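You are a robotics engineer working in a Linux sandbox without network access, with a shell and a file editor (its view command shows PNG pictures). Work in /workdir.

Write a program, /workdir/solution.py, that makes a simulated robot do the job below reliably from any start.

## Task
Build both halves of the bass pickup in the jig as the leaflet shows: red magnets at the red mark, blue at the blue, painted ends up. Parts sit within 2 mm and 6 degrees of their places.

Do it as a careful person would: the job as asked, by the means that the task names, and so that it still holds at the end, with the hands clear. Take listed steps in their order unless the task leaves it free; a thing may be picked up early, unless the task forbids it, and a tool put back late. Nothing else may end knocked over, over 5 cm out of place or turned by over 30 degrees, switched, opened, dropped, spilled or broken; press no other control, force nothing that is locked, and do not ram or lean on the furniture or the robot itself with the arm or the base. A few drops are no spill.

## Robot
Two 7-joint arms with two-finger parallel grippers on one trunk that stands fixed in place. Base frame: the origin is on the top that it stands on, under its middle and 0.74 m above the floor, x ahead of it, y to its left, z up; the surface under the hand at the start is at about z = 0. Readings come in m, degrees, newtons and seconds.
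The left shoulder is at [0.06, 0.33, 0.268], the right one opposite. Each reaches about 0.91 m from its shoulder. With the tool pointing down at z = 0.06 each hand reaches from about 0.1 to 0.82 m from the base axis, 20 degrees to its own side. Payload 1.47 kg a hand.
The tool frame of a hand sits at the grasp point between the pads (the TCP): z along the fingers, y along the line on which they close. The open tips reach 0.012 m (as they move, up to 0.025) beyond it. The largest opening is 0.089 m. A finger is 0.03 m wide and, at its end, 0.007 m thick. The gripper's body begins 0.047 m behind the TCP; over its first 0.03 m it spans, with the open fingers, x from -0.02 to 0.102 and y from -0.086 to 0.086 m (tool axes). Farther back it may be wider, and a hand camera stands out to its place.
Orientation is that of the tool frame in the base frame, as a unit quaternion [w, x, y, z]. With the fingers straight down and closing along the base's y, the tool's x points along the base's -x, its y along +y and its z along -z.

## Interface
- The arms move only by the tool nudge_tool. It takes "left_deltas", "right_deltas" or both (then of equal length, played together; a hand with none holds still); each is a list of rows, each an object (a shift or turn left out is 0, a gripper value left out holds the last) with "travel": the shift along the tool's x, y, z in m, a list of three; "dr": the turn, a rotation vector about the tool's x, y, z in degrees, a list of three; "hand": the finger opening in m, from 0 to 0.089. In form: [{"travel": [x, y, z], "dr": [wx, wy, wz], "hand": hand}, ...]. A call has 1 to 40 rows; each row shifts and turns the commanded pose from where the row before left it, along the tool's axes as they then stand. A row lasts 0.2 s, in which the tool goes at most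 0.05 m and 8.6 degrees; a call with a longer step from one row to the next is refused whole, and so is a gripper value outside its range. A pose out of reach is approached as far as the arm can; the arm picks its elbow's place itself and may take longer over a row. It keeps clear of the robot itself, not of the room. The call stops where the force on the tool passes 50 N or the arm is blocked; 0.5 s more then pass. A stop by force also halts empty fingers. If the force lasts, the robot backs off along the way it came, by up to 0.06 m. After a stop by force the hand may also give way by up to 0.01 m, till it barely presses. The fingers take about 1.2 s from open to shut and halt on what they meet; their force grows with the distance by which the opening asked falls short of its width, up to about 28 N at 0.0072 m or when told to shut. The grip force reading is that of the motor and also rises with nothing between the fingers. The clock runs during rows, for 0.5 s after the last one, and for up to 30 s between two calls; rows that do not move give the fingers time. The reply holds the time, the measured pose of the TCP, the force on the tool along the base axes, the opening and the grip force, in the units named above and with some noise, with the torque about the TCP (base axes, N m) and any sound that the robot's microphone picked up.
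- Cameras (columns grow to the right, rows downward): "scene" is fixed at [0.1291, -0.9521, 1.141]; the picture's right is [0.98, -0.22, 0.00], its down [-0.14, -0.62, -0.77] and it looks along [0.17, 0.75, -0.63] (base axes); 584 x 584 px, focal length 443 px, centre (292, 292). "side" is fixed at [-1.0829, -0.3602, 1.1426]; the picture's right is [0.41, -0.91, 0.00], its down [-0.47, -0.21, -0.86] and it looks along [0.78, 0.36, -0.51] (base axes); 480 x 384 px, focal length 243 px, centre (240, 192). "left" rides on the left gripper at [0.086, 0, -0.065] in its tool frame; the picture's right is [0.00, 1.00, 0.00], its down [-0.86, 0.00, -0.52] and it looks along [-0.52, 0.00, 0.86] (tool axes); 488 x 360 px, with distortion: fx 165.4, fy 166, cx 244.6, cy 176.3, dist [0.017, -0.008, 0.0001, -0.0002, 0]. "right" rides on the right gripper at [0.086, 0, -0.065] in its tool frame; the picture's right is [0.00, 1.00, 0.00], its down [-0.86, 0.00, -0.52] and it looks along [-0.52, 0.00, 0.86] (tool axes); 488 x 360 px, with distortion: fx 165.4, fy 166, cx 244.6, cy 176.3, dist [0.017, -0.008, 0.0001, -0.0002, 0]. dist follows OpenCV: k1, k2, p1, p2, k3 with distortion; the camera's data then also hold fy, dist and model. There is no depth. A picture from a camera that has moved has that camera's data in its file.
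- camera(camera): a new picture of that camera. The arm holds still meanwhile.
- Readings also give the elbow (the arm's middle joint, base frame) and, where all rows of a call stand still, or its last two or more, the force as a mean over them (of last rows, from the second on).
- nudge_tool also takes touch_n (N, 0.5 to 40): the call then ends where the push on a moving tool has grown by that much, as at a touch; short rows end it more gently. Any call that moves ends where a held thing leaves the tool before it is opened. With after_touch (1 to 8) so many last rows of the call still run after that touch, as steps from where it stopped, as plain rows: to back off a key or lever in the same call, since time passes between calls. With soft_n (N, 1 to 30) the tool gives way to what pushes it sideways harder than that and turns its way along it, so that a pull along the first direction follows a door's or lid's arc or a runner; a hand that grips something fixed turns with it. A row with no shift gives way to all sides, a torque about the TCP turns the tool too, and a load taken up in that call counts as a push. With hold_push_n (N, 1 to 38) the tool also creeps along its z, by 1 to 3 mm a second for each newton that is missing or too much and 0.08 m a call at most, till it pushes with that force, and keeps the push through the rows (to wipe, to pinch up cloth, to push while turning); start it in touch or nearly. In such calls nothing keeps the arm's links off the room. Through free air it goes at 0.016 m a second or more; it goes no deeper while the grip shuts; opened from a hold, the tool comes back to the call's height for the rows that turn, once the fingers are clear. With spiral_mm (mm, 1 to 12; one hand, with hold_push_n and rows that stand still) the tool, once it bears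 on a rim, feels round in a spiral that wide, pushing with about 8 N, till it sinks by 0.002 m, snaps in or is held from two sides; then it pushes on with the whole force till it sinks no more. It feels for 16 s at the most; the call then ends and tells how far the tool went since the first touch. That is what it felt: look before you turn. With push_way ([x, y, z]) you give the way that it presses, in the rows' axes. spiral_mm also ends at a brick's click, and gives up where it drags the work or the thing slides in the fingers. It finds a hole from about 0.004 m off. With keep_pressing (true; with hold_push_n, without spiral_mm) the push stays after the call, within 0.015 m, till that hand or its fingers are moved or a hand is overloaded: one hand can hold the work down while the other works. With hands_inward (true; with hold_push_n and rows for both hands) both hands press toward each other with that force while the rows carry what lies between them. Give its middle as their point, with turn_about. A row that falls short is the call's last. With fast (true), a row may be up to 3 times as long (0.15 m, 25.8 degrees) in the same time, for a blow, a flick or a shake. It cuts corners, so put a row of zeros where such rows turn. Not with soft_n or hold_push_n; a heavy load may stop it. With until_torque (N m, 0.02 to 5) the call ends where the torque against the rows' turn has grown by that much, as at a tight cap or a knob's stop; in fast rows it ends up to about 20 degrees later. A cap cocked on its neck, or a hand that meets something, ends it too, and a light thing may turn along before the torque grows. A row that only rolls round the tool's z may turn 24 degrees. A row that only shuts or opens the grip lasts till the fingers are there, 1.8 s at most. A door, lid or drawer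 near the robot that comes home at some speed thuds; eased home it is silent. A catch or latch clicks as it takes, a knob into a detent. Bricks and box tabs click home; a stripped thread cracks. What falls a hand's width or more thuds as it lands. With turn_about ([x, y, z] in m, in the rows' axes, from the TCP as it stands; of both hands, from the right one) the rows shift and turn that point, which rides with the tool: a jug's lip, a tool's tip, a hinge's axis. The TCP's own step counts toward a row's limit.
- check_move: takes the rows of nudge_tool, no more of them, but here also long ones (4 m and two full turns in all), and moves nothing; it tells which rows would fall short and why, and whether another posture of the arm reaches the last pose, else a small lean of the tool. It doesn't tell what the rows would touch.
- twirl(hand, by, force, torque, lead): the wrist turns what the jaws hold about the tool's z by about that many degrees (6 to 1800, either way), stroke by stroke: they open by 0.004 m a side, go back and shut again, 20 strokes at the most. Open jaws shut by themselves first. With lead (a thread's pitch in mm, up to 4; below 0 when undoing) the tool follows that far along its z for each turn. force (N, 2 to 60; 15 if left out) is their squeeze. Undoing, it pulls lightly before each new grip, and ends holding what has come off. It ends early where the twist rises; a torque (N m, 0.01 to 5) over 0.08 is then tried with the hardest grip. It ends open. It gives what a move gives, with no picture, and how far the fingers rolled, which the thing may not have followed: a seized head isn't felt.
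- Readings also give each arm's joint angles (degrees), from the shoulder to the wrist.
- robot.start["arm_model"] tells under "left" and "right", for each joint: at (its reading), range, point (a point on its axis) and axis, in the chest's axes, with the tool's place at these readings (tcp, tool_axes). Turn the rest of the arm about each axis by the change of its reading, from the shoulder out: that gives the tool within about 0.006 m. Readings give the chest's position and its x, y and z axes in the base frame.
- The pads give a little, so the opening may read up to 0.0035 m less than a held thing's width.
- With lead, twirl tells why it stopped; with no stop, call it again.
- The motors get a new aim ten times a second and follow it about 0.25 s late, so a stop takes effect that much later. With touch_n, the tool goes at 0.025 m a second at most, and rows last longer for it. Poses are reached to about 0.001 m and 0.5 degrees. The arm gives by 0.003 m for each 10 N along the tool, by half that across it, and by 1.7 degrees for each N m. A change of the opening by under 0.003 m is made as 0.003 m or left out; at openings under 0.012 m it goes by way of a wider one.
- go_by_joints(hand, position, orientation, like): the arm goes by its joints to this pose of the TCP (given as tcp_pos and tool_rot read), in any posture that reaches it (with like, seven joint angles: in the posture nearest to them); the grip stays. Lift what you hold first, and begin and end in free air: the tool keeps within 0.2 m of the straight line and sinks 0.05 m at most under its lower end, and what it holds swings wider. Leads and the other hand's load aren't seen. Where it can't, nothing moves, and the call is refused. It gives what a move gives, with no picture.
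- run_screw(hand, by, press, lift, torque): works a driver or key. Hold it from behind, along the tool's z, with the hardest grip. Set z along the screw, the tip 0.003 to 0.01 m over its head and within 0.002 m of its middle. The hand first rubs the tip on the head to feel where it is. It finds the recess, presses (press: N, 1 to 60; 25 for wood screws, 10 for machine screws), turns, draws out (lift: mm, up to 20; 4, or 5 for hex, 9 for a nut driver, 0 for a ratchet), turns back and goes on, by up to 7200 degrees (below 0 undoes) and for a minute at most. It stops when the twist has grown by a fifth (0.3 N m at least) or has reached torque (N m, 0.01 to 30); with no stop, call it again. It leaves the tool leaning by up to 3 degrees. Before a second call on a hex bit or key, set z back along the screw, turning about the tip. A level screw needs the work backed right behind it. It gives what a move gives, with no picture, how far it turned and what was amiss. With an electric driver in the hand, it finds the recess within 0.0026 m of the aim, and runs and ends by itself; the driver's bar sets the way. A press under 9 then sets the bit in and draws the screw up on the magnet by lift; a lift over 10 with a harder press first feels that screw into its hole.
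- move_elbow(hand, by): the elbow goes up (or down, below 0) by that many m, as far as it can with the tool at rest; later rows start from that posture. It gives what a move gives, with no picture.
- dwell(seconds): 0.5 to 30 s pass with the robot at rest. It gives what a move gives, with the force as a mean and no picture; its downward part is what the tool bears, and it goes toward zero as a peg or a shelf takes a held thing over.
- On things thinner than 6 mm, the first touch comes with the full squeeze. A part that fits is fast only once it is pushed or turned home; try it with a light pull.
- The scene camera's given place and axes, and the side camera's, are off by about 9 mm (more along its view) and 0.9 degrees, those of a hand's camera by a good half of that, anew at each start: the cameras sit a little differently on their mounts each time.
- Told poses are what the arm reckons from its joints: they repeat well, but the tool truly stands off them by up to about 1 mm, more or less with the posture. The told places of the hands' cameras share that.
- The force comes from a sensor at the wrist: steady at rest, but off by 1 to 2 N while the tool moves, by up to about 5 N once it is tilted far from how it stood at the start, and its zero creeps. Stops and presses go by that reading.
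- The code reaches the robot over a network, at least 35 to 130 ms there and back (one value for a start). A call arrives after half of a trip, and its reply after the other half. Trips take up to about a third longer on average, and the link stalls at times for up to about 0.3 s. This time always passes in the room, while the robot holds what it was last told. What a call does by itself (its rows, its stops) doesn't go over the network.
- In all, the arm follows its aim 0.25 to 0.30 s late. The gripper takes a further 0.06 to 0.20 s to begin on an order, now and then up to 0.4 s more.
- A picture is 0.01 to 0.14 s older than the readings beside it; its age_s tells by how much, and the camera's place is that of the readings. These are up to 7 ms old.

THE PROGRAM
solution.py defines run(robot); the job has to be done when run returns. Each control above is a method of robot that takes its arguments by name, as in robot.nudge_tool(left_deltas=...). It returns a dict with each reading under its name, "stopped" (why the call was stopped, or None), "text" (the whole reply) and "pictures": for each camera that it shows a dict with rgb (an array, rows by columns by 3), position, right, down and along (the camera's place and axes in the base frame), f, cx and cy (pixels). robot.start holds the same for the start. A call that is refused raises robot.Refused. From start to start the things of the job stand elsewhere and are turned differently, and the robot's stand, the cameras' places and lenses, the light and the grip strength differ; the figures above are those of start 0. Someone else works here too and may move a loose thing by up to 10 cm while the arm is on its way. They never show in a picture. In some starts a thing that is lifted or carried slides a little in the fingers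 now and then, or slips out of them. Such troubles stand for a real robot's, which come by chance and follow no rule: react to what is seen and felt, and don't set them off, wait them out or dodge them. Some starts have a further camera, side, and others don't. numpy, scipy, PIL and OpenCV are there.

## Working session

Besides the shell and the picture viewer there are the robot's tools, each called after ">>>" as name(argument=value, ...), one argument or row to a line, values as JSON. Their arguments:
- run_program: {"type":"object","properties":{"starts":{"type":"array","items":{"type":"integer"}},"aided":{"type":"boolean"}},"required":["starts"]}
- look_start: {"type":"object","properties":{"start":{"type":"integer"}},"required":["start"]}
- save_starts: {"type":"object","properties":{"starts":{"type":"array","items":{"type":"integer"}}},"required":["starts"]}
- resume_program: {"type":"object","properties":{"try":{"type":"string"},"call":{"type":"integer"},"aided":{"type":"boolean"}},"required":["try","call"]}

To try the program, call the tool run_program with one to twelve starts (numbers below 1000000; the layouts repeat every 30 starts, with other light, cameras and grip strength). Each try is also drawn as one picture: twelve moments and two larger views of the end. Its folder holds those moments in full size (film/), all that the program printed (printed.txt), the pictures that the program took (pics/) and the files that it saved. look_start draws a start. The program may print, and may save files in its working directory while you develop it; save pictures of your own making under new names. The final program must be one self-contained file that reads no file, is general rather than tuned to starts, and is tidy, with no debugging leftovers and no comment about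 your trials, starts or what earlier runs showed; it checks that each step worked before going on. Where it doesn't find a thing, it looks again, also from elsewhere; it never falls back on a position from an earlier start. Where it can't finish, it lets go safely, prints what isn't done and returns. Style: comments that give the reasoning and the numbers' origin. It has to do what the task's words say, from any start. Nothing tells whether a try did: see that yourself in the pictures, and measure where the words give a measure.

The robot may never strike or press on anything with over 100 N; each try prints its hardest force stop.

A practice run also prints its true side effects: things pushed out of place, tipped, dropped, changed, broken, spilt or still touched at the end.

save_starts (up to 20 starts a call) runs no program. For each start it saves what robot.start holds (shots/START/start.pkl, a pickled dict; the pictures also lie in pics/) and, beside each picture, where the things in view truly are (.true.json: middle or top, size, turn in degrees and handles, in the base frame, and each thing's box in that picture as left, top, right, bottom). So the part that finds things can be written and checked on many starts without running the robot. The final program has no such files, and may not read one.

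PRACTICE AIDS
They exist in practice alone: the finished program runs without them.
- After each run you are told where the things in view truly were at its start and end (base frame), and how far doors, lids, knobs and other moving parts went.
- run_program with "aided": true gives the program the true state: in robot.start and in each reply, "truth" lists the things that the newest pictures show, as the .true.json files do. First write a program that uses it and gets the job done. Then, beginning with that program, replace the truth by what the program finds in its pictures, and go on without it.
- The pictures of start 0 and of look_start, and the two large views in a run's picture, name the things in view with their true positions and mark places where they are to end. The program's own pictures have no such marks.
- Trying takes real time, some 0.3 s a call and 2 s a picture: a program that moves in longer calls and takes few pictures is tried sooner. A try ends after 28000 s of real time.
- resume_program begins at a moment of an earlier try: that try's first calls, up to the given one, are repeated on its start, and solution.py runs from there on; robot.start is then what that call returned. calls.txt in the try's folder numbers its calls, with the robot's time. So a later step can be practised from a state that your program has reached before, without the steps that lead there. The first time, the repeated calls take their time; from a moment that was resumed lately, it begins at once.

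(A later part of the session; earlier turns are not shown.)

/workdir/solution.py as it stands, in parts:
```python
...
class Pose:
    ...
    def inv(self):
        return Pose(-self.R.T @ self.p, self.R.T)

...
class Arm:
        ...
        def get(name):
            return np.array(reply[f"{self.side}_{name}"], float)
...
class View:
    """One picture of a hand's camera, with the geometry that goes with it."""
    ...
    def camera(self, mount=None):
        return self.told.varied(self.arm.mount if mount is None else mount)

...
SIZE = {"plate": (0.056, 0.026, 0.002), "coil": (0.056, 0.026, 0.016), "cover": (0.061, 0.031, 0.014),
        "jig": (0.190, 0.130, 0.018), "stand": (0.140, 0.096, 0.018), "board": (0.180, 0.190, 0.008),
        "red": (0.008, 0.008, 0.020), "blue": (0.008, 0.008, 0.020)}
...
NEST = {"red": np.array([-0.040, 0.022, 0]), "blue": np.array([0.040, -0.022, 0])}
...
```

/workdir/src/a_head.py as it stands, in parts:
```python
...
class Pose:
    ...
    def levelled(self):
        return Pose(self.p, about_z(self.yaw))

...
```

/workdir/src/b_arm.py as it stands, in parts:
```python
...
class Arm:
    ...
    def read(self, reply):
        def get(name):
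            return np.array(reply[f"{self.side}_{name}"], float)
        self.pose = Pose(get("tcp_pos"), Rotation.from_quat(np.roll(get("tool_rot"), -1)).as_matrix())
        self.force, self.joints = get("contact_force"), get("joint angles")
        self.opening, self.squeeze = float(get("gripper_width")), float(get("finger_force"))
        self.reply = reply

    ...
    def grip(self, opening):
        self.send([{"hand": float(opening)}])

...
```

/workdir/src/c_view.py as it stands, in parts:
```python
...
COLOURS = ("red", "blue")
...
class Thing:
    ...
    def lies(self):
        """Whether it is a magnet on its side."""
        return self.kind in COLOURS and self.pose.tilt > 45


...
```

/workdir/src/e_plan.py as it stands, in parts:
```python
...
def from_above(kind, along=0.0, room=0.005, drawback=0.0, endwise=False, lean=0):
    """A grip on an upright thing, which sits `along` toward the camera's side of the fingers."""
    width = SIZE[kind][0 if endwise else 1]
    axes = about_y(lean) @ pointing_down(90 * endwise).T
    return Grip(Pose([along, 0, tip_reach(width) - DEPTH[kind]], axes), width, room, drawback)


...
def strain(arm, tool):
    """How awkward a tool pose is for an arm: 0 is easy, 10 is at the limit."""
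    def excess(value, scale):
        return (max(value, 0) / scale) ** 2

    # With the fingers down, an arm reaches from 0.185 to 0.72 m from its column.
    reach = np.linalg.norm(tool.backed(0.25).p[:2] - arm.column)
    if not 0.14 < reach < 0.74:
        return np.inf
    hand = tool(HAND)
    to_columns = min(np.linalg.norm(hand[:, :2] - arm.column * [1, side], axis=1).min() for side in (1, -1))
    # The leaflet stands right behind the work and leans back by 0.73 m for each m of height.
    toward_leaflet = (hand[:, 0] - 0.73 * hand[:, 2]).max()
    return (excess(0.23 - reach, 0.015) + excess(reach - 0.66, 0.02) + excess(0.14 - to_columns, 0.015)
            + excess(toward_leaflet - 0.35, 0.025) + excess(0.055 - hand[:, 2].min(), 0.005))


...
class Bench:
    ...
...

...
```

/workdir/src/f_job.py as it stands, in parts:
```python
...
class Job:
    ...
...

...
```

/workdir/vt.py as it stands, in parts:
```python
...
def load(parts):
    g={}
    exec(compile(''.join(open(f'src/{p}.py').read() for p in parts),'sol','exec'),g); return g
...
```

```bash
                      *(Slot(half, half, hole) for half in COLOURS for hole in HOLES),
                      *(Slot("cover", half) for half in COLOURS)]

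    def place_of(self, slot):
        """A slot in the jig's frame. Magnets and covers follow the coil, which has some play."""
        base = Pose(NEST[slot.half]) if slot.kind == "plate" else self.coils[slot.half]
        return base @ Pose(slot.hole + UP * TOP[slot.kind])

    def open_holes(self, half):
        return [slot.hole for slot in self.slots if slot.kind == half and not slot.filled]

    def fixtures(self):
        boxes = [Box("jig", self.jig), *([Box("stand", self.stand)] if self.stand else [])]
        boxes += [Box("bracket", self.jig @ Pose(nest + end)) for nest in NEST.values() for end in BRACKETS]
        return boxes + [Box(slot.kind, self.jig @ self.place_of(slot)) for slot in self.slots if slot.filled]

    def floor_under(self, point):
        """The height of what a magnet at this point would rest on."""
        holes = [(self.stand(STAND_HOLES), STAND_HOLE_FLOOR)] if self.stand else []
        holes += [(self.jig(self.coils[half](HOLES)), JIG_TOP + TOP["plate"]) for half in COLOURS
                  if any(slot.filled for slot in self.slots if (slot.kind, slot.half) == ("coil", half))]
        for places, floor in holes:
            if np.linalg.norm((places - point)[:, :2], axis=1).min() < MAGNET_RADIUS and point[2] < floor + 0.024:
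                return floor
        return max([0, *(box.top for box in self.fixtures() if box.distance(point)[0] < MM and box.top < point[2])])

    def others(self, thing):
        return [Box(other.kind, other.pose) for other in self.loose if other is not thing]

    def vacant(self, thing, poses):
        """Those of the poses at which nothing loose lies in the thing's way."""
        others = self.others(thing)
        return [pose for pose in poses if clearance(Box(thing.kind, pose).filling() + UP * MM, others) > MM]

    def ways_in(self, thing, slot):
        """The poses at which a thing can be let go in a slot."""
        place = self.jig @ self.place_of(slot)
        return [pose.raised(LET_GO[slot.kind]) for pose in self.vacant(thing, [place, place.spun(180)])]

    def spare_places(self, thing):
        poses = []
        for spot in SPARE_SPOTS:
            for degrees in range(0, 360, 30 if thing.kind in COLOURS else 180):
                if thing.lies:
                    cap = about_z(degrees)[:, 0] * MAGNET_LENGTH / 3 + UP * MAGNET_RADIUS
                    poses.append(self.jig @ lying(spot + cap, degrees))
                else:
                    poses.append(self.jig @ Pose(spot + UP * SIZE[thing.kind][2], about_z(degrees)))
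        return self.vacant(thing, poses)

    def easiest(self, arm, grip, thing, poses):
        """Of several poses of a thing, the one at which a hand holds it most easily, and the cost."""
        boxes, best = self.others(thing) + self.fixtures(), (np.inf, None)
        for pose in poses:
            tool = pose @ grip.held.inv()
            cost = strain(arm, tool) + abs(wrap(heading(tool.R[:, 1]) - heading(arm.aim.R[:, 1]))) / 300
            cost += 8 * sum(who is arm and np.linalg.norm(tool.p - failed.p) < 0.008
                            and np.trace(tool.R.T @ failed.R) > 2.9 for who, failed in self.failed)
            if cost < best[0]:
                fingers = tool(grip.fingers)        # the floor merely stops the tips
                fingers[:, 2] = np.maximum(fingers[:, 2], Box(thing.kind, pose).bottom + 1.5 * MM)
                gap = clearance(fingers, boxes) / MM
                cost += max(5 - gap, 0) ** 2 / 2 if gap > 0 else np.inf
                if cost < best[0]:
                    best = cost, pose
        return best

    def plans(self, thing, slot, busy):
        """Each way to bring a thing to a slot or, without a slot, to a spare place."""
        targets = self.ways_in(thing, slot) if slot else self.spare_places(thing)
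        for (arm, other), grip in itertools.product(itertools.permutations(self.arms), grips_for(thing, slot)):
            placer = (other, from_above(thing.kind, AT_EDGE)) if thing.lies and slot else (arm, grip)
            pick_cost, pose = self.easiest(arm, grip, thing, turnings(thing))
            cost = pick_cost + self.easiest(*placer, thing, targets)[0] + grip.drawback
            if cost < np.inf:
                yield Plan(cost + (arm is not busy) + 3 * (1 - thing.pose.match), arm, thing, grip, pose)

    def best_plan(self, slot, busy):
        """The easiest move that fills a slot. If there is none, or only a poor one, a move
        that sets something aside: what lies on the nest, else a part or its neighbour."""
        def near(point):
            return [thing for thing in self.loose if Box(thing.kind, thing.pose).distance(point)[0] < 0.035]

        parts = [thing for thing in self.loose if thing.kind == slot.kind]
        if not parts:
            raise Setback(f"nothing was found for {slot}")
        direct = [plan for thing in parts for plan in self.plans(thing, slot, busy)]
        best = min(direct, key=lambda plan: plan.cost, default=None)
        if best and best.cost < 25:
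            return best, slot
        for things in (near(self.jig(NEST[slot.half])), parts, [t for part in parts for t in near(part.pose.p)]):
            aside = min((plan for thing in things for plan in self.plans(thing, None, busy)),
                        key=lambda plan: plan.cost, default=None)
            if aside and (not best or aside.cost < best.cost - 10):
                return aside, None
        if not best:
            raise Setback(f"no hand can get at the part for {slot}")
        return best, slot

E
cat > src/f_job.py <<'E'

# --------------------------------------------------------------------------- the job

HOVER = 0.048       # finger tips at this height clear everything on the bench
STATIONS = {"left": (0.02, 0.155, 0.29, 0.425), "right": (-0.115, -0.25, -0.385, -0.52)}
SWEEPS = ((0.285, 0.0), (0.23, 0.04), (0.31, -0.04))    # the camera's x and a sideways shift, by turns
PATIENCE = 16       # setbacks in all


def survey_pose(arm, x, y):
    """Leaning by 15 degrees, the camera looks nearly straight down from 0.245 m and takes in
    a strip 0.3 m deep. The fingers stay above the clutter at the bench's ends."""
    axes = pointing_down(0) @ about_y(15)
    return Pose([x - (axes @ arm.eye)[0], y, 0.16], axes)


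def looking_at(point, yaw, z):
    """A pose from which the camera sees a point clear of the fingers."""
    axes = pointing_down(yaw)
    return Pose(point - axes[:, 0] * 0.03, axes).at_height(z)


class Job:
    def __init__(self, robot):
        self.arms = [Arm(robot, side) for side in ("left", "right")]
        self.bench = Bench(self.arms)
        self.busy = self.arms[0]        # the arm that is at work; the other one waits aside
        self.load = self.grip = None    # what it holds, and how
        self.sweeps = self.fumbles = 0

    # ---- taking turns

    def other(self, arm):
        return self.arms[arm is self.arms[0]]

    def park(self, arm):
        if abs(arm.aim.p[1]) < 0.6 or arm.aim.p[2] < 0.24:
            arm.go(Pose([0.2, 0.62 * arm.outward, 0.25], pointing_down(60 * arm.outward)))

    def use(self, arm):
        self.park(self.other(arm))
        self.busy = arm

    def attempt(self, arm, tool):
        """Note a pose as failed; the caller strikes it out again once it has worked."""
        self.bench.failed.append((arm, tool))

    def worked(self):
        self.bench.failed.pop()

    # ---- looking

    def sweep(self):
        """Pictures along the whole bench, from other places each time."""
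        x, shift = SWEEPS[self.sweeps % len(SWEEPS)]
        self.sweeps += 1
        views = []
        for arm, order in ((self.busy, 1), (self.other(self.busy), -1)):
            self.use(arm)
            for y in STATIONS[arm.side][::order]:
                arm.go(survey_pose(arm, x, y + shift), hand=OPEN)
                views.append(arm.look())
        return views

    def calibrate(self, arm):
        """The cameras sit up to a centimetre off their told places. Seen from three sides
        and heights, the jig's labels tell by how much."""
        self.use(arm)
        views = []
        for yaw, z in ((0, 0.08), (90 * arm.outward, 0.07), (180, 0.10)):
            poses = [looking_at(self.bench.jig.p, yaw + swing, z) for swing in (0, 30, -30)]
            arm.go(min(poses, key=lambda pose: max(strain(arm, pose), 3)), hand=OPEN)
            views.append(arm.look())
        jig = calibrate_on(views, self.bench.jig)
        if jig.match < 0.8:
            arm.mount = np.zeros(6)
            raise Setback(f"the {arm.side} camera could not be calibrated")
        self.bench.jig, arm.calibrated = jig, True

    def find_jig(self, views):
        guesses = [guess for guess in map(jig_in, views) if guess]
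        for guess in guesses + [self.bench.jig] * bool(self.bench.jig):
            close = nearest_views(views, guess.p)
            pose = best_fit(close, flat_shape("jig"), around(guess), leeway(4, 4, 2, 0, 0, 3))
            if pose.match > 0.6 or not close[0].arm.calibrated:
                self.bench.jig = (pose if close[0].arm.calibrated else guess).at_height(JIG_TOP)
                return
        raise Setback("the jig is not in sight")

    def sight_jig(self, view):
        """The jig in a close picture. What is measured against it in the same picture is
        free of the errors in the arm's readings."""
        jig = best_fit([view], flat_shape("jig"), around(self.bench.jig), leeway(3, 3, 1, 0.3, 0.3, 2))
        if jig.match < 0.6 or jig.seen < 0.2:
            raise Setback("the jig is not where it was")
        self.bench.jig = jig.levelled().at_height(JIG_TOP)
        return jig

    def sight_coil(self, view, jig, half):
        """Follow a coil within the play of its nest."""
        bench, top = self.bench, UP * TOP["coil"]
        coil = fit([view], flat_shape("coil", bench.open_holes(half)), jig @ bench.coils[half].shifted(top),
                   leeway(0.7, 0.7, 0.2, 0, 0, 1), (2.5, 1.5, 1.5))
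        if coil.match > 0.5:
            bench.coils[half] = (jig.inv() @ coil).levelled().at_height(0)

    def take_stock(self):
        """Find the jig, the stand and every part that is not in its place yet."""
        bench, views = self.bench, self.sweep()
        self.find_jig(views)
        for arm in (self.busy, self.other(self.busy)):
            if not arm.calibrated:
                self.calibrate(arm)
        self.audit()
        wanted = {slot.kind for slot in bench.slots if not slot.filled}
        found = find_holed(views) + (find_plates(views) if "plate" in wanted else [])
        bench.stand = find_stand(views) or bench.stand
        for colour in wanted & set(COLOURS):
            found += find_magnets(views, colour, bench.floor_under)
        seated = [(slot.kind, bench.jig(bench.place_of(slot).p)) for slot in bench.slots if slot.filled]
        bench.loose = [thing for thing in found if thing.kind in wanted and not any(
            kind == thing.kind and np.linalg.norm(point - thing.pose.p) < 0.006 for kind, point in seated)]

    def is_seated(self, view, jig, slot):
        """Whether a picture shows the slot's part in its place, well within 2 mm and 6 degrees."""
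        bench = self.bench
        if slot.kind in COLOURS:
            want = jig @ bench.place_of(slot)
            pose = fit([view], magnet_shape(slot.kind), want, leeway(1, 1), (2.5, 1.5, 1.5))
        else:
            want = jig @ Pose(NEST[slot.half] + UP * TOP[slot.kind])
            holes = bench.open_holes(slot.half) if slot.kind == "coil" else ()
            pose = fit([view], flat_shape(slot.kind, holes), want, leeway(1.5, 1.5, 1, 2, 2, 3))
        off = want.inv() @ pose
        good = pose.match > 0.5 and abs(off.p).max() < 1.6 * MM and off.tilt < 3 and abs(off.yaw) < 4
        if good and slot.kind == "coil":
            self.sight_coil(view, jig, slot.half)
        return good

    def audit(self):
        """Look at each half again, and reopen the slots whose part shows and is not in its place."""
        for half in COLOURS:
            slots = [slot for slot in self.bench.slots if slot.half == half and slot.filled]
            hidden = {"cover": ("plate", "coil"), "plate": ()}.get(slots[-1].kind if slots else "", ("plate",))
            doubtful = [slot for slot in slots if slot.kind not in hidden]
            poses = [looking_at(self.bench.jig(NEST[half]), self.bench.jig.yaw + yaw, 0.085) for yaw in (0, 180)]
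            choices = sorted(itertools.product(self.arms, poses),
                             key=lambda choice: strain(*choice) + 3 * (choice[0] is not self.busy))
            for arm, pose in choices[:2]:       # a doubt has to stand from a second side
                if doubtful:
                    self.use(arm)
                    arm.go(pose, hand=OPEN)
                    view = arm.look()
                    jig = self.sight_jig(view)
                    doubtful = [slot for slot in doubtful if not self.is_seated(view, jig, slot)]
            for slot in doubtful:
                print(f"{slot} is no longer in its place")
                slot.filled = False

    # ---- taking

    def sight_part(self, views, thing):
        """A loose part from close by, just before it is taken."""
        if thing.kind in COLOURS:
            loose = leeway(0, 3, 3, 8) if thing.lies else leeway(3, 3)
            pose = best_fit(views, magnet_shape(thing.kind, thing.lies), around(thing.pose), loose)
        else:
            pose = fit_flat(views, thing.kind, thing.pose)
        if pose.match < 0.5:
            raise Setback(f"a {thing.kind} part is not where it was")
        thing.pose = pose

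    def close_on(self, arm, thing, grip):
        """Slide the open fingers along the thing and shut them. Returns the grip as it came out."""
        hold = thing.pose @ grip.held.inv()
        arm.move(hold.backed((hold.inv() @ arm.aim).p[2] * -1))
        arm.feel(hold, 4, slow=0.010)
        if (hold.inv() @ arm.pose).p[2] < -3.5 * MM:
            raise Setback(f"the fingers met something on their way to a {thing.kind} part")
        held = arm.pose.inv() @ thing.pose
        arm.grip(0)
        if not -4 * MM < arm.opening - grip.width < 2 * MM:     # the pads give by up to 3.5 mm
            arm.grip(max(grip.opening, arm.opening + 6 * MM))
            raise Setback(f"the fingers did not get hold of a {thing.kind} part")
        grip = copy.copy(grip)      # shutting has centred and squared the thing between the pads
        grip.held = Pose([held.p[0], grip.held.p[1], held.p[2]], grip.held.R)
        return grip

    def take(self, plan):
        arm, thing, grip = plan.arm, plan.thing, plan.grip
        self.use(arm)
        thing.pose.R = plan.pose.R
        hold = thing.pose @ grip.held.inv()
        self.attempt(arm, hold)
        rise = max(HOVER - hold(grip.fingers)[:, 2].min(), 0.022)
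        arm.go(hold.backed(rise / -hold.R[2, 2]), then=[hold], hand=grip.opening)
        self.sight_part([arm.look()], thing)
        self.grip, self.load, self.fumbles = self.close_on(arm, thing, grip), thing, 0
        self.bench.loose.remove(thing)
        self.worked()
        # A magnet has to come straight out of its hole.
        arm.move(arm.aim.raised(0.02), step=0.01)

    def hand_over(self):
        """No single hand can stand a lying magnet up over the coil. So one hand holds it out
        aslant, and the other takes its painted end as if it stood."""
        giver, taker, thing = self.busy, self.other(self.busy), self.load
        giver.go(Pose([0.28, 0, 0.10], pointing_down(90 * giver.outward) @ about_y(50)))
        thing.pose, grip = giver.pose @ self.grip.held, from_above(thing.kind, AT_EDGE)
        hold = thing.pose @ grip.held.inv()
        taker.go(hold.backed(0.10), then=[hold], hand=grip.opening)
        try:
            views = []
            for back in (0.06, 0.014):      # two pictures along the way in give the depth, too
                taker.move((thing.pose @ grip.held.inv()).backed(back), step=0.02)
                views.append(taker.look())
                pose = best_fit(views, magnet_shape(thing.kind), around(thing.pose), leeway(2, 2, 2))
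                if pose.match < 0.5:
                    raise Setback("the magnet is not where the other hand should hold it")
                thing.pose = pose
            grip = self.close_on(taker, thing, grip)
        except Setback:
            taker.move(taker.aim.backed(0.10), step=0.02)
            raise
        self.busy, self.grip = taker, grip
        thing.pose = thing.pose.levelled()      # from here on it counts as upright
        giver.grip(grip.opening)
        giver.move(giver.aim.backed(0.08), step=0.02)
        self.park(giver)

    # ---- placing

    def sight_load(self, view):
        """Where the load sits in the hand. Mostly as it was taken, but it may have slid."""
        kind, expected = self.load.kind, view.tool @ self.grip.held
        if view.arm.opening < self.grip.width - 4 * MM:
            raise Setback(f"a {kind} part has slipped out of the hand")
        firm = leeway(0.5, 0.7, 1) if kind in COLOURS else leeway(1, 1, 1, 0.3, 0.3, 1)
        pose = fit([view], loose_shape(kind), expected, firm)
        if pose.match < 0.8:
            slides = [view.tool @ self.grip.held.shifted([x * MM, 0, z * MM]) for x in (0, 4, -4) for z in (0, 3, -3)]
            slid = best_fit([view], loose_shape(kind), slides, leeway(2, 1, 2) if kind in COLOURS else leeway(3, 3, 3, 3, 8, 2))
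            pose = slid if slid.match > pose.match + 0.1 else pose
        if pose.match < 0.4:
            raise Setback(f"a {kind} part does not sit in the hand as it should")
        self.grip.held = view.tool.inv() @ pose

    def let_go(self, opening):
        arm = self.busy
        arm.grip(opening)
        self.load = None
        arm.move(arm.aim.raised(0.012), step=0.01)

    def seat(self, slot):
        """Carry the load to its slot, line it up by sight, lower it by touch and check it."""
        arm, bench, kind = self.busy, self.bench, slot.kind
        _, target = bench.easiest(arm, self.grip, self.load, bench.ways_in(self.load, slot))
        if target is None:
            raise Setback(f"the way is not free for {slot}")
        spin = round(((bench.jig @ bench.place_of(slot)).inv() @ target).yaw)
        goal, drop = target @ self.grip.held.inv(), RIM[kind] - LET_GO[kind]
        self.attempt(arm, goal)
        arm.go(goal.raised(drop + 0.007), then=[goal])
        self.worked()
        for attempt in range(3):
            view = arm.look()
            self.sight_load(view)
            view = view.past(kind, self.grip.held)
            jig = self.sight_jig(view)
            if kind in COLOURS:
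                self.sight_coil(view, jig, slot.half)
            # The jig is level; a tilt in the picture is the arm's, and the part shares it.
            goal = (jig @ bench.place_of(slot).spun(spin)).raised(LET_GO[kind]) @ self.grip.held.inv()
            arm.settle(goal.raised(drop + 1.5 * MM))
            arm.feel(arm.aim.raised(goal.p[2] - arm.pose.p[2] - (0 if kind in COLOURS else 1.5 * MM)), 4, step=1.5 * MM)
            if arm.pose.p[2] - goal.p[2] > min(drop / 2, 2.5 * MM) and attempt:
                arm.spiral(8, 3)
            if arm.pose.p[2] - goal.p[2] < min(drop / 2, 2.5 * MM):
                break
            arm.move(arm.aim.at_height(goal.p[2] + drop + 0.007), step=0.01)
        else:
            raise Setback(f"{slot} would not go in")
        self.let_go(self.grip.width + 0.007)
        arm.move(Pose(arm.aim.p - arm.aim.R[:, 0] * 0.02, arm.aim.R).at_height(TRAVEL_Z), hand=0.05)
        view = arm.look()
        jig = self.sight_jig(view)
        if kind in COLOURS:
            self.sight_coil(view, jig, slot.half)
        slot.filled = self.is_seated(view, jig, slot)
        if not slot.filled:
            slot.filled = True      # until the audit, which looks from two sides, says otherwise
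            raise Setback(f"{slot} does not seem to sit right")

    def put_aside(self):
        arm, bench, thing = self.busy, self.bench, self.load
        _, target = bench.easiest(arm, self.grip, thing, bench.spare_places(thing))
        if target is None:
            raise Setback("there is no spare place")
        goal = target @ self.grip.held.inv()
        self.attempt(arm, goal)
        arm.go(goal.raised(0.025), then=[goal])
        self.worked()
        self.sight_jig(arm.look().past(thing.kind, self.grip.held))
        arm.feel(goal.raised(-0.004), 3, slow=0.012)
        self.let_go(self.grip.width + 0.007)
        thing.pose, target.match = target, 1.0
        bench.loose.append(thing)

    # ---- the whole

    def advance(self, slot):
        """One move toward filling a slot."""
        if not self.load:
            plan, slot = self.bench.best_plan(slot, self.busy)
            self.take(plan)
        if slot is None or self.load.kind != slot.kind or self.fumbles > 2:
            self.put_aside()
            return
        if self.load.lies:
            self.hand_over()
        self.seat(slot)

    def recover(self):
        """After a setback: get clear, and look again at whatever may have changed."""
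        for arm in self.arms:
            if arm.aim.p[2] < TRAVEL_Z:
                arm.move(arm.aim.backed(0.02), arm.aim.backed(0.02).at_height(0.11), step=0.02)
        arm = self.busy
        if self.load:
            arm.send([{}] * 3)      # time for empty fingers to shut
            if arm.opening < self.grip.width - 4 * MM:
                self.load = None
        if not self.load:
            self.take_stock()
            return
        self.fumbles += 1
        self.use(arm)
        views = []
        for shift in (0.06, -0.06):
            y = self.bench.jig.p[1] + shift
            arm.go(survey_pose(arm, SWEEPS[self.fumbles % len(SWEEPS)][0], y))
            views.append(arm.look())
        self.find_jig(views)

    def build(self):
        for _ in range(PATIENCE):
            try:
                self.recover()
                while not all(slot.filled for slot in self.bench.slots):
                    self.advance(next(slot for slot in self.bench.slots if not slot.filled))
                self.audit()
                if all(slot.filled for slot in self.bench.slots):
                    return
            except Setback as setback:
                print(f"{setback}; looking again")

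    def finish(self):
        """Leave nothing in the hands, and the hands clear of the work."""
        for step in ([self.put_aside] if self.load else []) + [lambda: self.park(self.busy)]:
            try:
                step()
            except Setback as setback:
                print(setback)


def run(robot):
    job = Job(robot)
    job.build()
    job.finish()
    missing = [str(slot) for slot in job.bench.slots if not slot.filled]
    print("Not done: " + "; ".join(missing) if missing else "Both halves are built.")
E
cat > t5.py <<'E'
# offline planner check on the true layouts
from vt import *
import time,sys
G=load(['a_head','b_arm','c_view','d_find','e_plan']); globals().update(G)
class A:
    def __init__(s,side,y): s.side=side; s.column=np.array([.06,y]); s.aim=Pose([.2,y*2,.25],pointing_down(0))
NAMES={'plate':'plate','coil':'wound','cover':'cover','red':'north','blue':'south'}
def allthings(s):
    T={}
    for t in things(s): T[(t['name'],tuple(np.round(t['centre'],2)))]=t
    return list(T.values())
rng=np.random.default_rng(0)
for s in range(30):
    T=allthings(s); arms=[A('L',.33),A('R',-.33)]; B=Bench(arms)
    j=[t for t in T if 'jig' in t['name']][0]; B.jig=Pose([*j['centre'][:2],.018],about_z(j['yaw']))
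    ins=[t['centre'] for t in T if 'pole' in t['name'] and abs(t['centre'][2]-.022)<.002]
    best=None
    for x in(.26,.31):
        for y in np.arange(-.5,-.2,.05):
            P=Pose([x,y,.018],about_z(90)); e=sum(np.linalg.norm((P(STAND_HOLES)-c)[:,:2],axis=1).min() for c in ins)
            if best is None or e<best[0]: best=e,P
    B.stand=best[1]
    for t in T:
        for k,n in NAMES.items():
            if n in t['name']:
                c=np.array(t['centre'])
                if k in COLOURS and t['tilt']>45:
                    a=rng.uniform(0,360); P=lying(c+about_z(a)[:,0]*.00725,a)
                else: P=Pose(c+UP*SIZE[k][2]/2,about_z(t['yaw']))
                P.match=1; B.loose.append(Thing(k,P))
    leaf=[t for t in T if 'leaflet' in t['name']]
    busy=arms[0]; out=[]; t0=time.time(); lm=1
    for slot in B.slots:
        try: plan,sl=B.best_plan(slot,busy)
        except Setback as e: out.append('--'); slot.filled=True; continue
        busy=plan.arm; B.loose.remove(plan.thing)
        tools=[plan.pose@plan.grip.held.inv()]
        if sl and not plan.thing.lies: tools.append(B.easiest(busy,plan.grip,plan.thing,B.ways_in(plan.thing,slot))[1]@plan.grip.held.inv())
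        slot.filled=True
        if leaf:
            Lf=Pose([*leaf[0]['centre'][:2],0],about_z(leaf[0]['yaw']+90)).inv()
            for tool in tools:
                q=Lf(tool(HAND)); q=q[abs(q[:,1])<.25]
                if len(q): lm=min(lm,(-.096+.73*q[:,2]-q[:,0]).min())
        out.append('%s%s%s%.0f%s'%(busy.side,'~'*plan.thing.lies,'' if sl else '!',plan.cost,'(%d)'%plan.grip.drawback if plan.grip.drawback else ''))
    print(s,' '.join(out),'leaf %.0f t %.1f'%(lm*1000,time.time()-t0))
E
python3 t5.py
```

```text
def run(robot):
    global VERBOSE
    t0=time.time()
    VERBOSE=False
    L=Arm(robot,'left'); R=Arm(robot,'right')
    T=robot.start['truth']
    def get(n): return [t for t in T if t['name']==n]
    try:
        park(R)
        jig=tpose(get('pickup jig')[0]).at_height(JIG_TOP)
        jig=calibrate(L,jig,(0,100,200))
        for kind,name,depth,rest,rim in (('plate','brass base plate',0.0055,0.002,0.005),('coil','wound coil',0.012,0.018,0.003)):
            t=min(get(name),key=lambda t:t['tilt']*100+abs(t['centre'][1]-0.1))
            for attempt in range(3):
                try:
                    goal,J,target=flat_job(L,jig,tpose(t),kind,depth,'red',rest,rim); break
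                except Setback as e:
                    dbg('SLIP',e); L.move(L.aim.raised(0.03)); v=look(L,'slip'); truth_of(v,name)
                    t=min([u for u in v.truth if u['name']==name],key=lambda u:np.linalg.norm(np.array(u['centre'])-L.pose.p))
            hit=L.feel(goal.raised(-0.002),8,step=2*MM); dbg('hit',hit,'rel',mm(goal.R.T@(L.pose.p-goal.p)),'f',(goal.R.T@L.force).round(1))
            L.grip(0.034)
        park(L)
        jig=calibrate(R,jig,(0,-100,-200))
        dbg('CHECKPOINT',R.reply['clock'],R.mount.tolist(),L.mount.tolist(),jig.p.tolist(),jig.yaw)
        A=R
        try:
            c=np.array([0.26,0.0,0.10])
            for tiltA in (50,):
                RA=pointing_down(-90)@about_y(-tiltA) ; dbg('A axes x',RA[:,0].round(2),'z',RA[:,2].round(2))
                if RA[2,0]<0: RA=pointing_down(-90)@about_y(tiltA)
                if RA[1,2]<0: RA=about_z(180)@RA
                dbg('A axes x',RA[:,0].round(2),'z',RA[:,2].round(2))
                PA=Pose(c,RA); top=PA([0.027,0,0.021])
                RB=np.c_[RA[:,2],RA[:,1],-RA[:,0]]; dbg(np.linalg.det(RB))
                PB=Pose(top-RB@[0.0105,0,0.018],RB)
                VERBOSE=True
                R.go(PA,hand=0.008)
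                L.go(PB.shifted(-RB[:,2]*0.04),hand=0.018); look(L,'hand0')
                L.move(PB.shifted(-RB[:,2]*0.012)); look(L,'hand1')
                L.feel(PB,3); look(L,'hand2'); look(R,'hand2'); robot.camera(camera='scene')
                L.move(PB.shifted(-RB[:,2]*0.04))
        except Setback as e: dbg('SETBACK hand',e)
        park(L); VERBOSE=False
        mags=[t for t in get('north pole magnet') if t['tilt']<5][:3]
        coil=jig@Pose(NEST['red']+UP*0.018)
        for k,t in enumerate(mags):
          try:
            M=tpose(t); yaw=(0 if M.p[0]>0.3 else 180) if M.p[2]<0.025 else -90
            Rt=pointing_down(yaw)
            def mg(M): return Pose(M.p+UP*(tip_reach(0.008)-0.007)-Rt[:,0]*0.0105,Rt)
            A.go(mg(M).raised(0.02).shifted(-Rt[:,0]*0.05),hand=0.02); v0=look(A,'mag_pre')
            A.move(mg(M).raised(0.012)); v=look(A,'mag_hover')
            show('m0',fit([v0],magnet_shape('red'),M,leeway(2,2,0.01))); show('m1',fit([v],magnet_shape('red'),M,leeway(2,2,0.01)))
            M=fit([v0,v],magnet_shape('red'),M,leeway(2,2,1)); show('m01',M); dbg(t['centre'])
            M=Pose(M.p); hit=A.feel(mg(M),3); A.grip(0); dbg('grip',hit,A.opening,A.squeeze,A.force)
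            held=A.pose.inv()@M; show('held0',held)
            yaw=wrap(jig.yaw+90,180)-90+(0,-90,45)[k]
            def over(C): return Pose([0,0,0],pointing_down(yaw)).shifted(C(HOLES[k])+UP*0.020-pointing_down(yaw)@held.p)
            A.go(over(coil).raised(0.010))
            v=look(A,'mag_over'); C=fit([v],flat_shape('coil'),coil,leeway(1,1,0.01,0,0,1)); show('coil',C)
            H=fit([v],magnet_shape('red',True),A.pose@held,leeway(1,1,0.1,1,0.1)); h=A.pose.inv()@H; h.match=H.match; h.seen=H.seen; show('held1',h)
            held.p[1]=h.p[1]
            goal=over(C)
            offs=[(0,0)] if k else [(0,0),(.7,0),(1.4,0),(2,0),(-.7,0),(-1.4,0),(0,.7),(0,1.4),(0,-.7),(0,-1.4),(0,0)]
            for o in offs:
                gg=goal.shifted(goal.R@np.r_[o,0]*MM)
                A.move(gg.raised(0.005),gg.raised(0.002),step=0.008); p0=A.pose.p
                hit=A.feel(gg.raised(-0.008),6,step=2*MM)
                dbg('OFF',o,'pre',mm(goal.R.T@(p0-goal.p)),'hit',hit,'rel',mm(goal.R.T@(A.pose.p-goal.p)),'f',(goal.R.T@A.force).round(1),'w',A.opening)
                if hit and o==(2,0): look(A,'mag_rim')Traceback (most recent call last):
  File "/workdir/t5.py", line 45, in <module>
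    out.append('%s%s%s%.0f%s'%(busy.side,'~'*plan.thing.lies,'' if sl else '!',plan.cost,'(%d)'%plan.grip.drawback if plan.grip.drawback else ''))
                                         ~~~^~~~~~~~~~~~~~~~
TypeError: can't multiply sequence by non-int of type 'numpy.bool'
```

```bash
cd /workdir; python3 - <<'E'
s=open('src/c_view.py').read()
s=s.replace("return self.kind in COLOURS and self.pose.tilt > 45","return bool(self.kind in COLOURS and self.pose.tilt > 45)")
open('src/c_view.py','w').write(s)
s=open('src/f_job.py').read()
s=s.replace('''        giver, taker, thing = self.busy, self.other(self.busy), self.load
''','''        giver, taker = self.busy, self.other(self.busy)
''')
s=s.replace('''        thing.pose, grip = giver.pose @ self.grip.held, from_above(thing.kind, AT_EDGE)
''','''        thing, grip = Thing(self.load.kind, giver.pose @ self.grip.held), from_above(self.load.kind, AT_EDGE)
''')
s=s.replace('''        self.busy, self.grip = taker, grip
        thing.pose = thing.pose.levelled()      # from here on it counts as upright
''','''        self.busy, self.grip, self.load = taker, grip, Thing(thing.kind, thing.pose.levelled())
''')
s=s.replace('''            # The jig is level; a tilt in the picture is the arm's, and the part shares it.
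''','')
open('src/f_job.py','w').write(s)
E
python3 t5.py
```

```text
0 L1 L0 L1 L1 R10(3) R11(3) -- -- R0 R4(3) -- -- L5 L5 leaf 74 t 1.3
1 L0 R1 R0 R0 R0 L2 L5(3) L~!7 L0 L1 L4 L6(3) L2 R3 leaf 51 t 4.0
2 L1 L0 L1 L2 R5(3) R4(3) R4(3) R4(3) R0 R0 R1 R2 L3 L2 leaf 51 t 4.2
3 L1 L1 L1 L1 L1 R4 R7(3) R13(3) R0 R0 R2 R16(3) R5 R5 leaf 68 t 4.5
4 L0 L1 L0 L0 L0 L0 R1 L~!10(1) L0 L0 L~1 L9(3) L1 L5 leaf 1000 t 3.4
5 L0 L1 L0 L1 R1 R1 R8(3) R9(3) R3(3) R4(3) R10(3) R20(3) R1 L4 leaf 1000 t 4.2
6 L1 R2 R1 R1 L2 R3 L5 L5(3) L0 L0 L1 L~10 L1 L2 leaf 64 t 4.0
7 L1 L1 L0 L1 L0 L0 L1 -- L0 L0 L0 L8(3) L1 L5 leaf 50 t 3.3
8 L0 R1 R0 R1 R0 L5 L6(3) -- L0 L4(3) -- -- L1 R2 leaf 46 t 2.5
9 L0 L1 L0 L1 -- -- -- -- R1 -- -- -- R1 L6 leaf 61 t 0.4
10 L0 L1 L0 R3 R0 R0 R0 R0 R0 R0 R0 R4(3) L3 L5 leaf 61 t 3.8
11 L1 R2 R1 R1 R0 L2 L12(3) L~!4(1) L1 L1 L2 L4 L2 L2 leaf 44 t 3.8
12 L0 R1 R0 R1 R0 L1 R~!1 -- R0 R~0 R4(3) L~!7(1) L1 L2 leaf 42 t 1.7
13 L1 L1 L1 L1 L0 L0 R2 R3 R0 R0 R0 R0 L5 L5(4) leaf 87 t 4.1
14 L1 L1 L1 L1 L0 L1 L1 L10(3) L0 L0 L~3 L11(3) L5 L5(4) leaf 40 t 4.5
15 L1 L1 L0 L1 L0 L0 L1 L~14(2) L0 L0 R2 R8(3) L3 L5(4) leaf 1000 t 3.9
16 R2 R14 R1 R20(4) R0 R0 L~2 -- L0 L0 L5(3) L~8 L2 L2 leaf 62 t 4.6
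17 L0 R1 R0 R0 R0 R0 L2 L12(3) L9(3) L10(3) L17(3) R~!1 R2 R2 leaf 54 t 4.3
18 L0 R1 R0 R0 R0 R0 L1 L0 L0 L0 L3 L9(3) L1 R8(4) leaf 52 t 3.7
19 L1 L1 L0 L1 L0 L0 L0 L1 L0 L0 L0 L8(3) L2 L5 leaf 41 t 4.0
20 L1 L1 L0 L3 R1 R4(3) R4(3) R~!0 R1 R2 R4(3) R7(3) R2 L3 leaf 50 t 2.8
21 L0 L0 L0 L0 R~1 R3 R4(3) L9 R1 R0 R6(3) R~8 R1 R1 leaf 40 t 2.8
22 L0 L0 L0 L0 R1 R0 R0 R4(3) R0 R0 R0 R8(3) R1 R3 leaf 1000 t 3.4
23 L0 L0 L0 L1 R1 R4(3) R4(3) -- R3 R~!0 -- -- R1 L2 leaf 56 t 1.3
24 L1 L1 L0 L0 L0 L0 L1 R2 R0 R0 R0 L3 L5 L5 leaf 78 t 5.1
25 L1 R2 R1 R1 R0 L2 L1 R5(3) R0 R~0 -- -- R2 R2 leaf 63 t 2.2
26 L1 L1 L1 L1 L0 L1 R3 R~!1 R0 R0 R~0 R10(3) R2 R5(4) leaf 112 t 4.0
27 L0 R1 R0 R0 R0 R0 R0 R11(3) R0 R0 R2 R4(3) R4 L5 leaf 69 t 4.9
28 L0 L1 L0 L1 L0 L0 L1 R~!1 R0 R0 R0 R1 L2 L6(4) leaf 87 t 3.4
29 L1 L1 L1 L9(1) R1 R0 R0 R5(3) R0 R0 R0 R5(3) R2 R3 leaf 1000 t 3.2
```

```bash
cd /workdir; sed -i 's/excess(toward_leaflet - 0.35, 0.025)/excess(toward_leaflet - 0.37, 0.02)/' src/e_plan.py
cat > src/dev3.py <<'E'


# ---- development wrapper
import pickle, time, sys, traceback
LOG=[]; _T0=time.time(); _F=open('dbg.txt','w')
def dbg(*a): print(*a,file=_F,flush=True)
def mm(v): return np.round(np.asarray(v)*1000,1).tolist()
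def ps(P): return '%s yaw %.1f tilt %.1f'%(mm(P.p),P.yaw,P.tilt)+(' m %.2f s %.2f'%(P.match,getattr(P,'seen',-1)) if hasattr(P,'match') else '')
_NAMES={'plate':'plate','coil':'wound','cover':'cover','red':'north','blue':'south','jig':'jig'}
_S={'truth':None,'job':None}
def tr(kind,pose):
    T=[t for t in _S['truth'] or [] if _NAMES[kind] in t['name']]
    if not T: return ''
    c=pose([0,0,-SIZE[kind][2]/2]); t=min(T,key=lambda t:np.linalg.norm(t['centre']-c))
    return 'TRUE d %s yaw %s tilt %s'%(mm(c-t['centre']),t['yaw'],t['tilt'])
def _look(self):
    o=self.robot.camera(camera=self.side); v=View(o['pictures'][self.side],self); _S['truth']=o.get('truth')
    j=_S['job']; tag=sys._getframe(1).f_code.co_name
    rep={k:x for k,x in self.reply.items() if k not in('pictures','truth','arm_model')}
    st=dict(mount=self.mount.copy(),eye=self.eye,jig=j.bench.jig and (j.bench.jig.p,j.bench.jig.R),load=j.load and (j.load.kind,j.grip.held.p,j.grip.held.R),
            coils={k:(c.p,c.R) for k,c in j.bench.coils.items()},filled=[s.filled for s in j.bench.slots])
    o=dict(o); o['state']=st; LOG.append((tag,self.side,rep,o)); dbg('  look #%d %s t %.0f'%(len(LOG)-1,tag,self.reply['clock'])); return v
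Arm.look=_look
def _wrap(cls,name,after):
    f=getattr(cls,name)
    def g(self,*a,**k):
        try: r=f(self,*a,**k)
        except Setback as e:
            if cls is Job: dbg('  !!',name,e)
            raise
        after(self,r,*a,**k); return r
    setattr(cls,name,g)
def _rel(s): return 'p %s f %s w %.1f'%(mm(s.pose.p),s.force.tolist(),s.opening*1000)
_wrap(Arm,'settle',lambda s,r,goal:dbg('    settle miss',mm((goal.inv()@s.pose).p),'%.2f'%(goal.inv()@s.pose).yaw))
_wrap(Arm,'feel',lambda s,r,pose,*a,**k:dbg('    feel',r,'short',mm((pose.inv()@s.pose).p),_rel(s)))
_wrap(Arm,'spiral',lambda s,r,*a:dbg('    SPIRAL',s.reply['stopped'],_rel(s),[l for l in s.reply['text'].split('\n') if 'went' in l]))
_wrap(Arm,'grip',lambda s,r,*a:dbg('    grip',_rel(s),s.squeeze))
_wrap(Arm,'repose',lambda s,r,*a:dbg('    REPOSE',s.side))
_wrap(Job,'sight_jig',lambda s,r,v:dbg('    jig',ps(r)))
_wrap(Job,'sight_coil',lambda s,r,v,j,h:dbg('    coil',h,mm(s.bench.coils[h].p-NEST[h]),'%.2f'%s.bench.coils[h].yaw,'m %.2f s %.2f'%(_S['fit'].match,_S['fit'].seen)))
_wrap(Job,'sight_part',lambda s,r,v,t:dbg('    part',ps(t.pose),tr(t.kind,t.pose)))
_wrap(Job,'sight_load',lambda s,r,v:dbg('    load',ps(s.grip.held),'m %.2f'%_S['fit'].match,tr(s.load.kind,v.tool@s.grip.held)))
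_wrap(Job,'close_on',lambda s,r,a,t,g:dbg('    held',ps(r.held)))
_wrap(Job,'calibrate',lambda s,r,a:dbg('  cal',a.side,mm(a.mount[:3]),np.degrees(a.mount[3:]).round(2),ps(s.bench.jig)))
_wrap(Job,'take_stock',lambda s,r:[dbg('  loose',t.kind,ps(t.pose)) for t in s.bench.loose])
_wrap(Job,'is_seated',lambda s,r,v,j,sl:dbg('    seated',sl,r,'off',ps((j@s.bench.place_of(sl)).inv()@_S['seat']),'m %.2f s %.2f'%(_S['seat'].match,_S['seat'].seen),tr(sl.kind,_S['seat'])))
_wrap(Bench,'best_plan',lambda s,r,sl,b:dbg('PLAN',sl,'ASIDE' if r[1] is None else '',r[0].arm.side,r[0].thing.kind,'cost %.1f drawback %.1f'%(r[0].cost,r[0].grip.drawback),ps(r[0].pose),'real %.0f'%(time.time()-_T0)))
for _n in('hand_over','seat','put_aside','take','audit','recover'): _wrap(Job,_n,lambda s,r,*a,_n=_n:dbg('  done',_n))
_fit=fit
def fit(*a,**k):
    r=_fit(*a,**k); _S['fit']=r
    if sys._getframe(1).f_code.co_name=='is_seated': _S['seat']=r
    return r
_init=Job.__init__
def _i(s,r): _init(s,r); _S['job']=s
Job.__init__=_i
_run=run
def run(robot):
    try: _run(robot)
    except Exception: dbg(traceback.format_exc()); print(traceback.format_exc())
    pickle.dump(LOG,open('log.pkl','wb')); dbg('END real %.0f'%(time.time()-_T0))
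E
cat > mk.sh <<'E'
#!/bin/bash
# mk.sh [dev]
cd /workdir; cat src/{a_head,b_arm,c_view,d_find,e_plan,f_job}.py > solution.py
[ "$1" = dev ] && cat src/dev3.py >> solution.py
python3 -m py_compile solution.py && wc -l solution.py
E
chmod +x mk.sh; sed -i 's/^PATIENCE = 16/PATIENCE = 4/' src/f_job.py; ./mk.sh dev
```

```text
1569 solution.py
```

>>> run_program(
  starts=[19,21,10],
  aided=true,
)

```text
start 19: the program ran to its end; ended at 416 s after 284 calls; force stops 0; side effects: none; picture: runs/016_start19/film.png
truly, at the start (base frame, m): pickup jig middle [0.274, -0.042, 0.012], turned 93.0 degrees; brass base plate middle [0.259, 0.23, 0.017], turned -87.0 degrees; wound coil middle [0.316, 0.286, 0.014], turned 82.0 degrees; pickup cover middle [0.393, 0.27, 0.014], turned 7.0 degrees; north pole magnet middle [0.284, -0.202, 0.022], turned -90.0 degrees; north pole magnet middle [0.284, -0.234, 0.022], turned -90.0 degrees; north pole magnet middle [0.336, -0.266, 0.022], turned -90.0 degrees; north pole magnet middle [0.336, -0.298, 0.022], turned -90.0 degrees; brass base plate middle [0.259, 0.14, 0.017], turned -92.0 degrees; wound coil middle [0.33, 0.108, 0.016], turned -119.0 degrees; pickup cover middle [0.387, 0.14, 0.015], turned -96.0 degrees; south pole magnet middle [0.363, -0.235, 0.01], turned 16.0 degrees; south pole magnet middle [0.336, -0.234, 0.022], turned -90.0 degrees; south pole magnet middle [0.284, -0.266, 0.022], turned -90.0 degrees; south pole magnet middle [0.284, -0.298, 0.022], turned -90.0 degrees; pickup leaflet middle [0.539, 0.01, 0.133], turned -88.0 degrees
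truly, at the end (base frame, m): pickup jig middle [0.274, -0.042, 0.012], turned 93.0 degrees; wound coil middle [0.294, -0.001, 0.028], turned 93.0 degrees; pickup cover middle [0.393, 0.271, 0.014], turned 6.0 degrees; wound coil middle [0.254, -0.083, 0.028], turned -87.0 degrees; pickup cover middle [0.387, 0.14, 0.015], turned -96.0 degrees; patch plug middle [0.248, 0.6, 0.011], turned -90.0 degrees; blue tour t-shirt middle [0.341, -0.587, 0.046], its own corners (two of the hem, then the upper outer ends) [[0.383, -0.488, 0.002], [0.365, -0.52, 0.002], [0.301, -0.49, 0.031], [0.315, -0.491, 0.004]], the middle of its top edge [0.32, -0.645, 0.079], 12% lying open; patch plug middle [0.248, 0.56, 0.011], turned -90.0 degrees; patch plug middle [0.248, 0.528, 0.011], turned -90.0 degrees; patch plug middle [0.248, 0.488, 0.011], turned -90.0 degrees; patch lead middle [0.347, 0.58, 0.007]; patch lead tray middle [0.313, 0.508, 0.005], turned -90.0 degrees; patch plug middle [0.248, 0.456, 0.011], turned -90.0 degrees; patch lead middle [0.347, 0.508, 0.007]; patch plug middle [0.248, 0.416, 0.011], turned -90.0 degrees; patch lead middle [0.347, 0.436, 0.007]
a red magnet at the red mark does not seem to sit right; looking again
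a red magnet at the red mark is no longer in its place
a red magnet at the red mark does not seem to sit right; looking again
a red magnet at the red mark is no longer in its place
the left arm cannot reach [ 0.331 -0.289  0.072]; looking again
the left arm was stopped: out of reach; looking again
Not done: a red magnet at the red mark; a red magnet at the red mark; a red magnet at the red mark; a blue magnet at the blue mark; a blue magnet at the blue mark; a blue magnet at the blue mark; a blue magnet at the blue mark; a cover at the red mark; a cover at the blue mark

start 21: the program ran to its end; ended at 483 s after 312 calls; force stops 0; side effects: none; picture: runs/016_start21/film.png
truly, at the start (base frame, m): pickup jig middle [0.262, -0.194, 0.012], turned -6.0 degrees; brass base plate middle [0.209, 0.03, 0.017], turned -87.0 degrees; wound coil middle [0.25, 0.134, 0.008], turned 25.0 degrees; pickup cover middle [0.332, 0.096, 0.012], turned 54.0 degrees; north pole magnet middle [0.234, -0.402, 0.022], turned -90.0 degrees; north pole magnet middle [0.202, -0.376, 0.01], turned 103.0 degrees; north pole magnet middle [0.316, -0.507, 0.01], turned 101.0 degrees; north pole magnet middle [0.332, -0.477, 0.004], turned -91.0 degrees; brass base plate middle [0.209, -0.06, 0.017], turned -92.0 degrees; wound coil middle [0.273, -0.06, 0.016], turned -85.0 degrees; pickup cover middle [0.337, -0.06, 0.015], turned -96.0 degrees; south pole magnet middle [0.315, -0.424, 0.01], turned -6.0 degrees; south pole magnet middle [0.286, -0.434, 0.022], turned -90.0 degrees; south pole magnet middle [0.19, -0.465, 0.004], turned 87.0 degrees; south pole magnet middle [0.234, -0.498, 0.022], turned -90.0 degrees; pickup leaflet middle [0.485, -0.194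, 0.133], turned -89.0 degrees
truly, at the end (base frame, m): pickup jig middle [0.262, -0.194, 0.012], turned -6.0 degrees; brass base plate middle [0.3, -0.22, 0.019], turned -6.0 degrees; wound coil middle [0.299, -0.22, 0.028], turned -6.0 degrees; pickup cover middle [0.332, 0.096, 0.012], turned 54.0 degrees; north pole magnet middle [0.206, -0.166, 0.03], turned 110.0 degrees; north pole magnet middle [0.331, -0.549, 0.004], turned -91.0 degrees; brass base plate middle [0.224, -0.168, 0.019], turned -6.0 degrees; wound coil middle [0.224, -0.168, 0.028], turned -5.0 degrees; pickup cover middle [0.337, -0.06, 0.015], turned -96.0 degrees; south pole magnet middle [0.315, -0.424, 0.01], turned -6.0 degrees; south pole magnet middle [0.286, -0.434, 0.022], turned -90.0 degrees; south pole magnet middle [0.19, -0.465, 0.004], turned 87.0 degrees; south pole magnet middle [0.234, -0.498, 0.022], turned -90.0 degrees; blue tour t-shirt middle [0.291, -0.787, 0.046], its own corners (two of the hem, then the upper outer ends) [[0.333, -0.688, 0.002], [0.315, -0.72, 0.002], [0.251, -0.69, 0.031], [0.265, -0.691, 0.004]], the middle of its top edge [0.27, -0.845, 0.079], 12% lying open; magnet stand middle [0.26, -0.45, 0.009], turned -90.0 degrees; patch plug middle [0.198, 0.4, 0.011], turned -90.0 degrees
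a red magnet at the red mark does not seem to sit right; looking again
a red magnet at the red mark is no longer in its place
a red part is not where it was; looking again
the left arm cannot reach [ 0.255 -0.17   0.085]; looking again
the fingers did not get hold of a red part; looking again
Not done: a red magnet at the red mark; a red magnet at the red mark; a blue magnet at the blue mark; a blue magnet at the blue mark; a blue magnet at the blue mark; a blue magnet at the blue mark; a cover at the red mark; a cover at the blue mark

start 10: the program ran to its end; ended at 566 s after 385 calls; force stops 0; side effects: none; picture: runs/016_start10/film.png
truly, at the start (base frame, m): pickup jig middle [0.316, -0.032, 0.012], turned 118.0 degrees; brass base plate middle [0.259, 0.23, 0.017], turned -87.0 degrees; wound coil middle [0.256, 0.325, 0.008], turned -16.0 degrees; pickup cover middle [0.334, 0.298, 0.012], turned 129.0 degrees; north pole magnet middle [0.284, -0.202, 0.022], turned -90.0 degrees; north pole magnet middle [0.284, -0.234, 0.022], turned -90.0 degrees; north pole magnet middle [0.336, -0.266, 0.022], turned -90.0 degrees; north pole magnet middle [0.336, -0.298, 0.022], turned -90.0 degrees; brass base plate middle [0.259, 0.14, 0.017], turned -92.0 degrees; wound coil middle [0.323, 0.14, 0.016], turned -85.0 degrees; pickup cover middle [0.387, 0.14, 0.015], turned -96.0 degrees; south pole magnet middle [0.336, -0.202, 0.022], turned -90.0 degrees; south pole magnet middle [0.336, -0.234, 0.022], turned -90.0 degrees; south pole magnet middle [0.284, -0.266, 0.022], turned -90.0 degrees; south pole magnet middle [0.26, -0.327, 0.01], turned 17.0 degrees; pickup leaflet middle [0.545, -0.086, 0.133], turned -92.0 degrees
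truly, at the end (base frame, m): pickup jig middle [0.316, -0.032, 0.012], turned 118.0 degrees; brass base plate middle [0.316, 0.014, 0.019], turned -62.0 degrees; wound coil middle [0.316, 0.014, 0.028], turned -62.0 degrees; pickup cover middle [0.333, 0.298, 0.012], turned 128.0 degrees; north pole magnet middle [0.273, 0.03, 0.022], turned -149.0 degrees; north pole magnet middle [0.266, -0.008, 0.022], turned -152.0 degrees; north pole magnet middle [0.312, -0.072, 0.03], turned -142.0 degrees; north pole magnet middle [0.283, -0.01, 0.022], turned -168.0 degrees; brass base plate middle [0.315, -0.078, 0.019], turned -62.0 degrees; wound coil middle [0.315, -0.078, 0.028], turned -62.0 degrees; pickup cover middle [0.386, 0.14, 0.015], turned -96.0 degrees; south pole magnet middle [0.335, -0.202, 0.022], turned -90.0 degrees; patch plug middle [0.248, 0.6, 0.011], turned -90.0 degrees; blue tour t-shirt middle [0.341, -0.587, 0.046], its own corners (two of the hem, then the upper outer ends) [[0.383, -0.488, 0.002], [0.365, -0.52, 0.002], [0.301, -0.49, 0.031], [0.315, -0.491, 0.004]], the middle of its top edge [0.32, -0.645, 0.079], 12% lying open; patch plug middle [0.248, 0.488, 0.011], turned -90.0 degrees; patch lead middle [0.347, 0.58, 0.007]
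the left camera could not be calibrated; looking again
a red magnet at the red mark does not seem to sit right; looking again
a red magnet at the red mark is no longer in its place
a red magnet at the red mark does not seem to sit right; looking again
a red magnet at the red mark is no longer in its place
the fingers met something on their way to a red part; looking again
Not done: a red magnet at the red mark; a blue magnet at the blue mark; a blue magnet at the blue mark; a blue magnet at the blue mark; a blue magnet at the blue mark; a cover at the red mark; a cover at the blue mark
```

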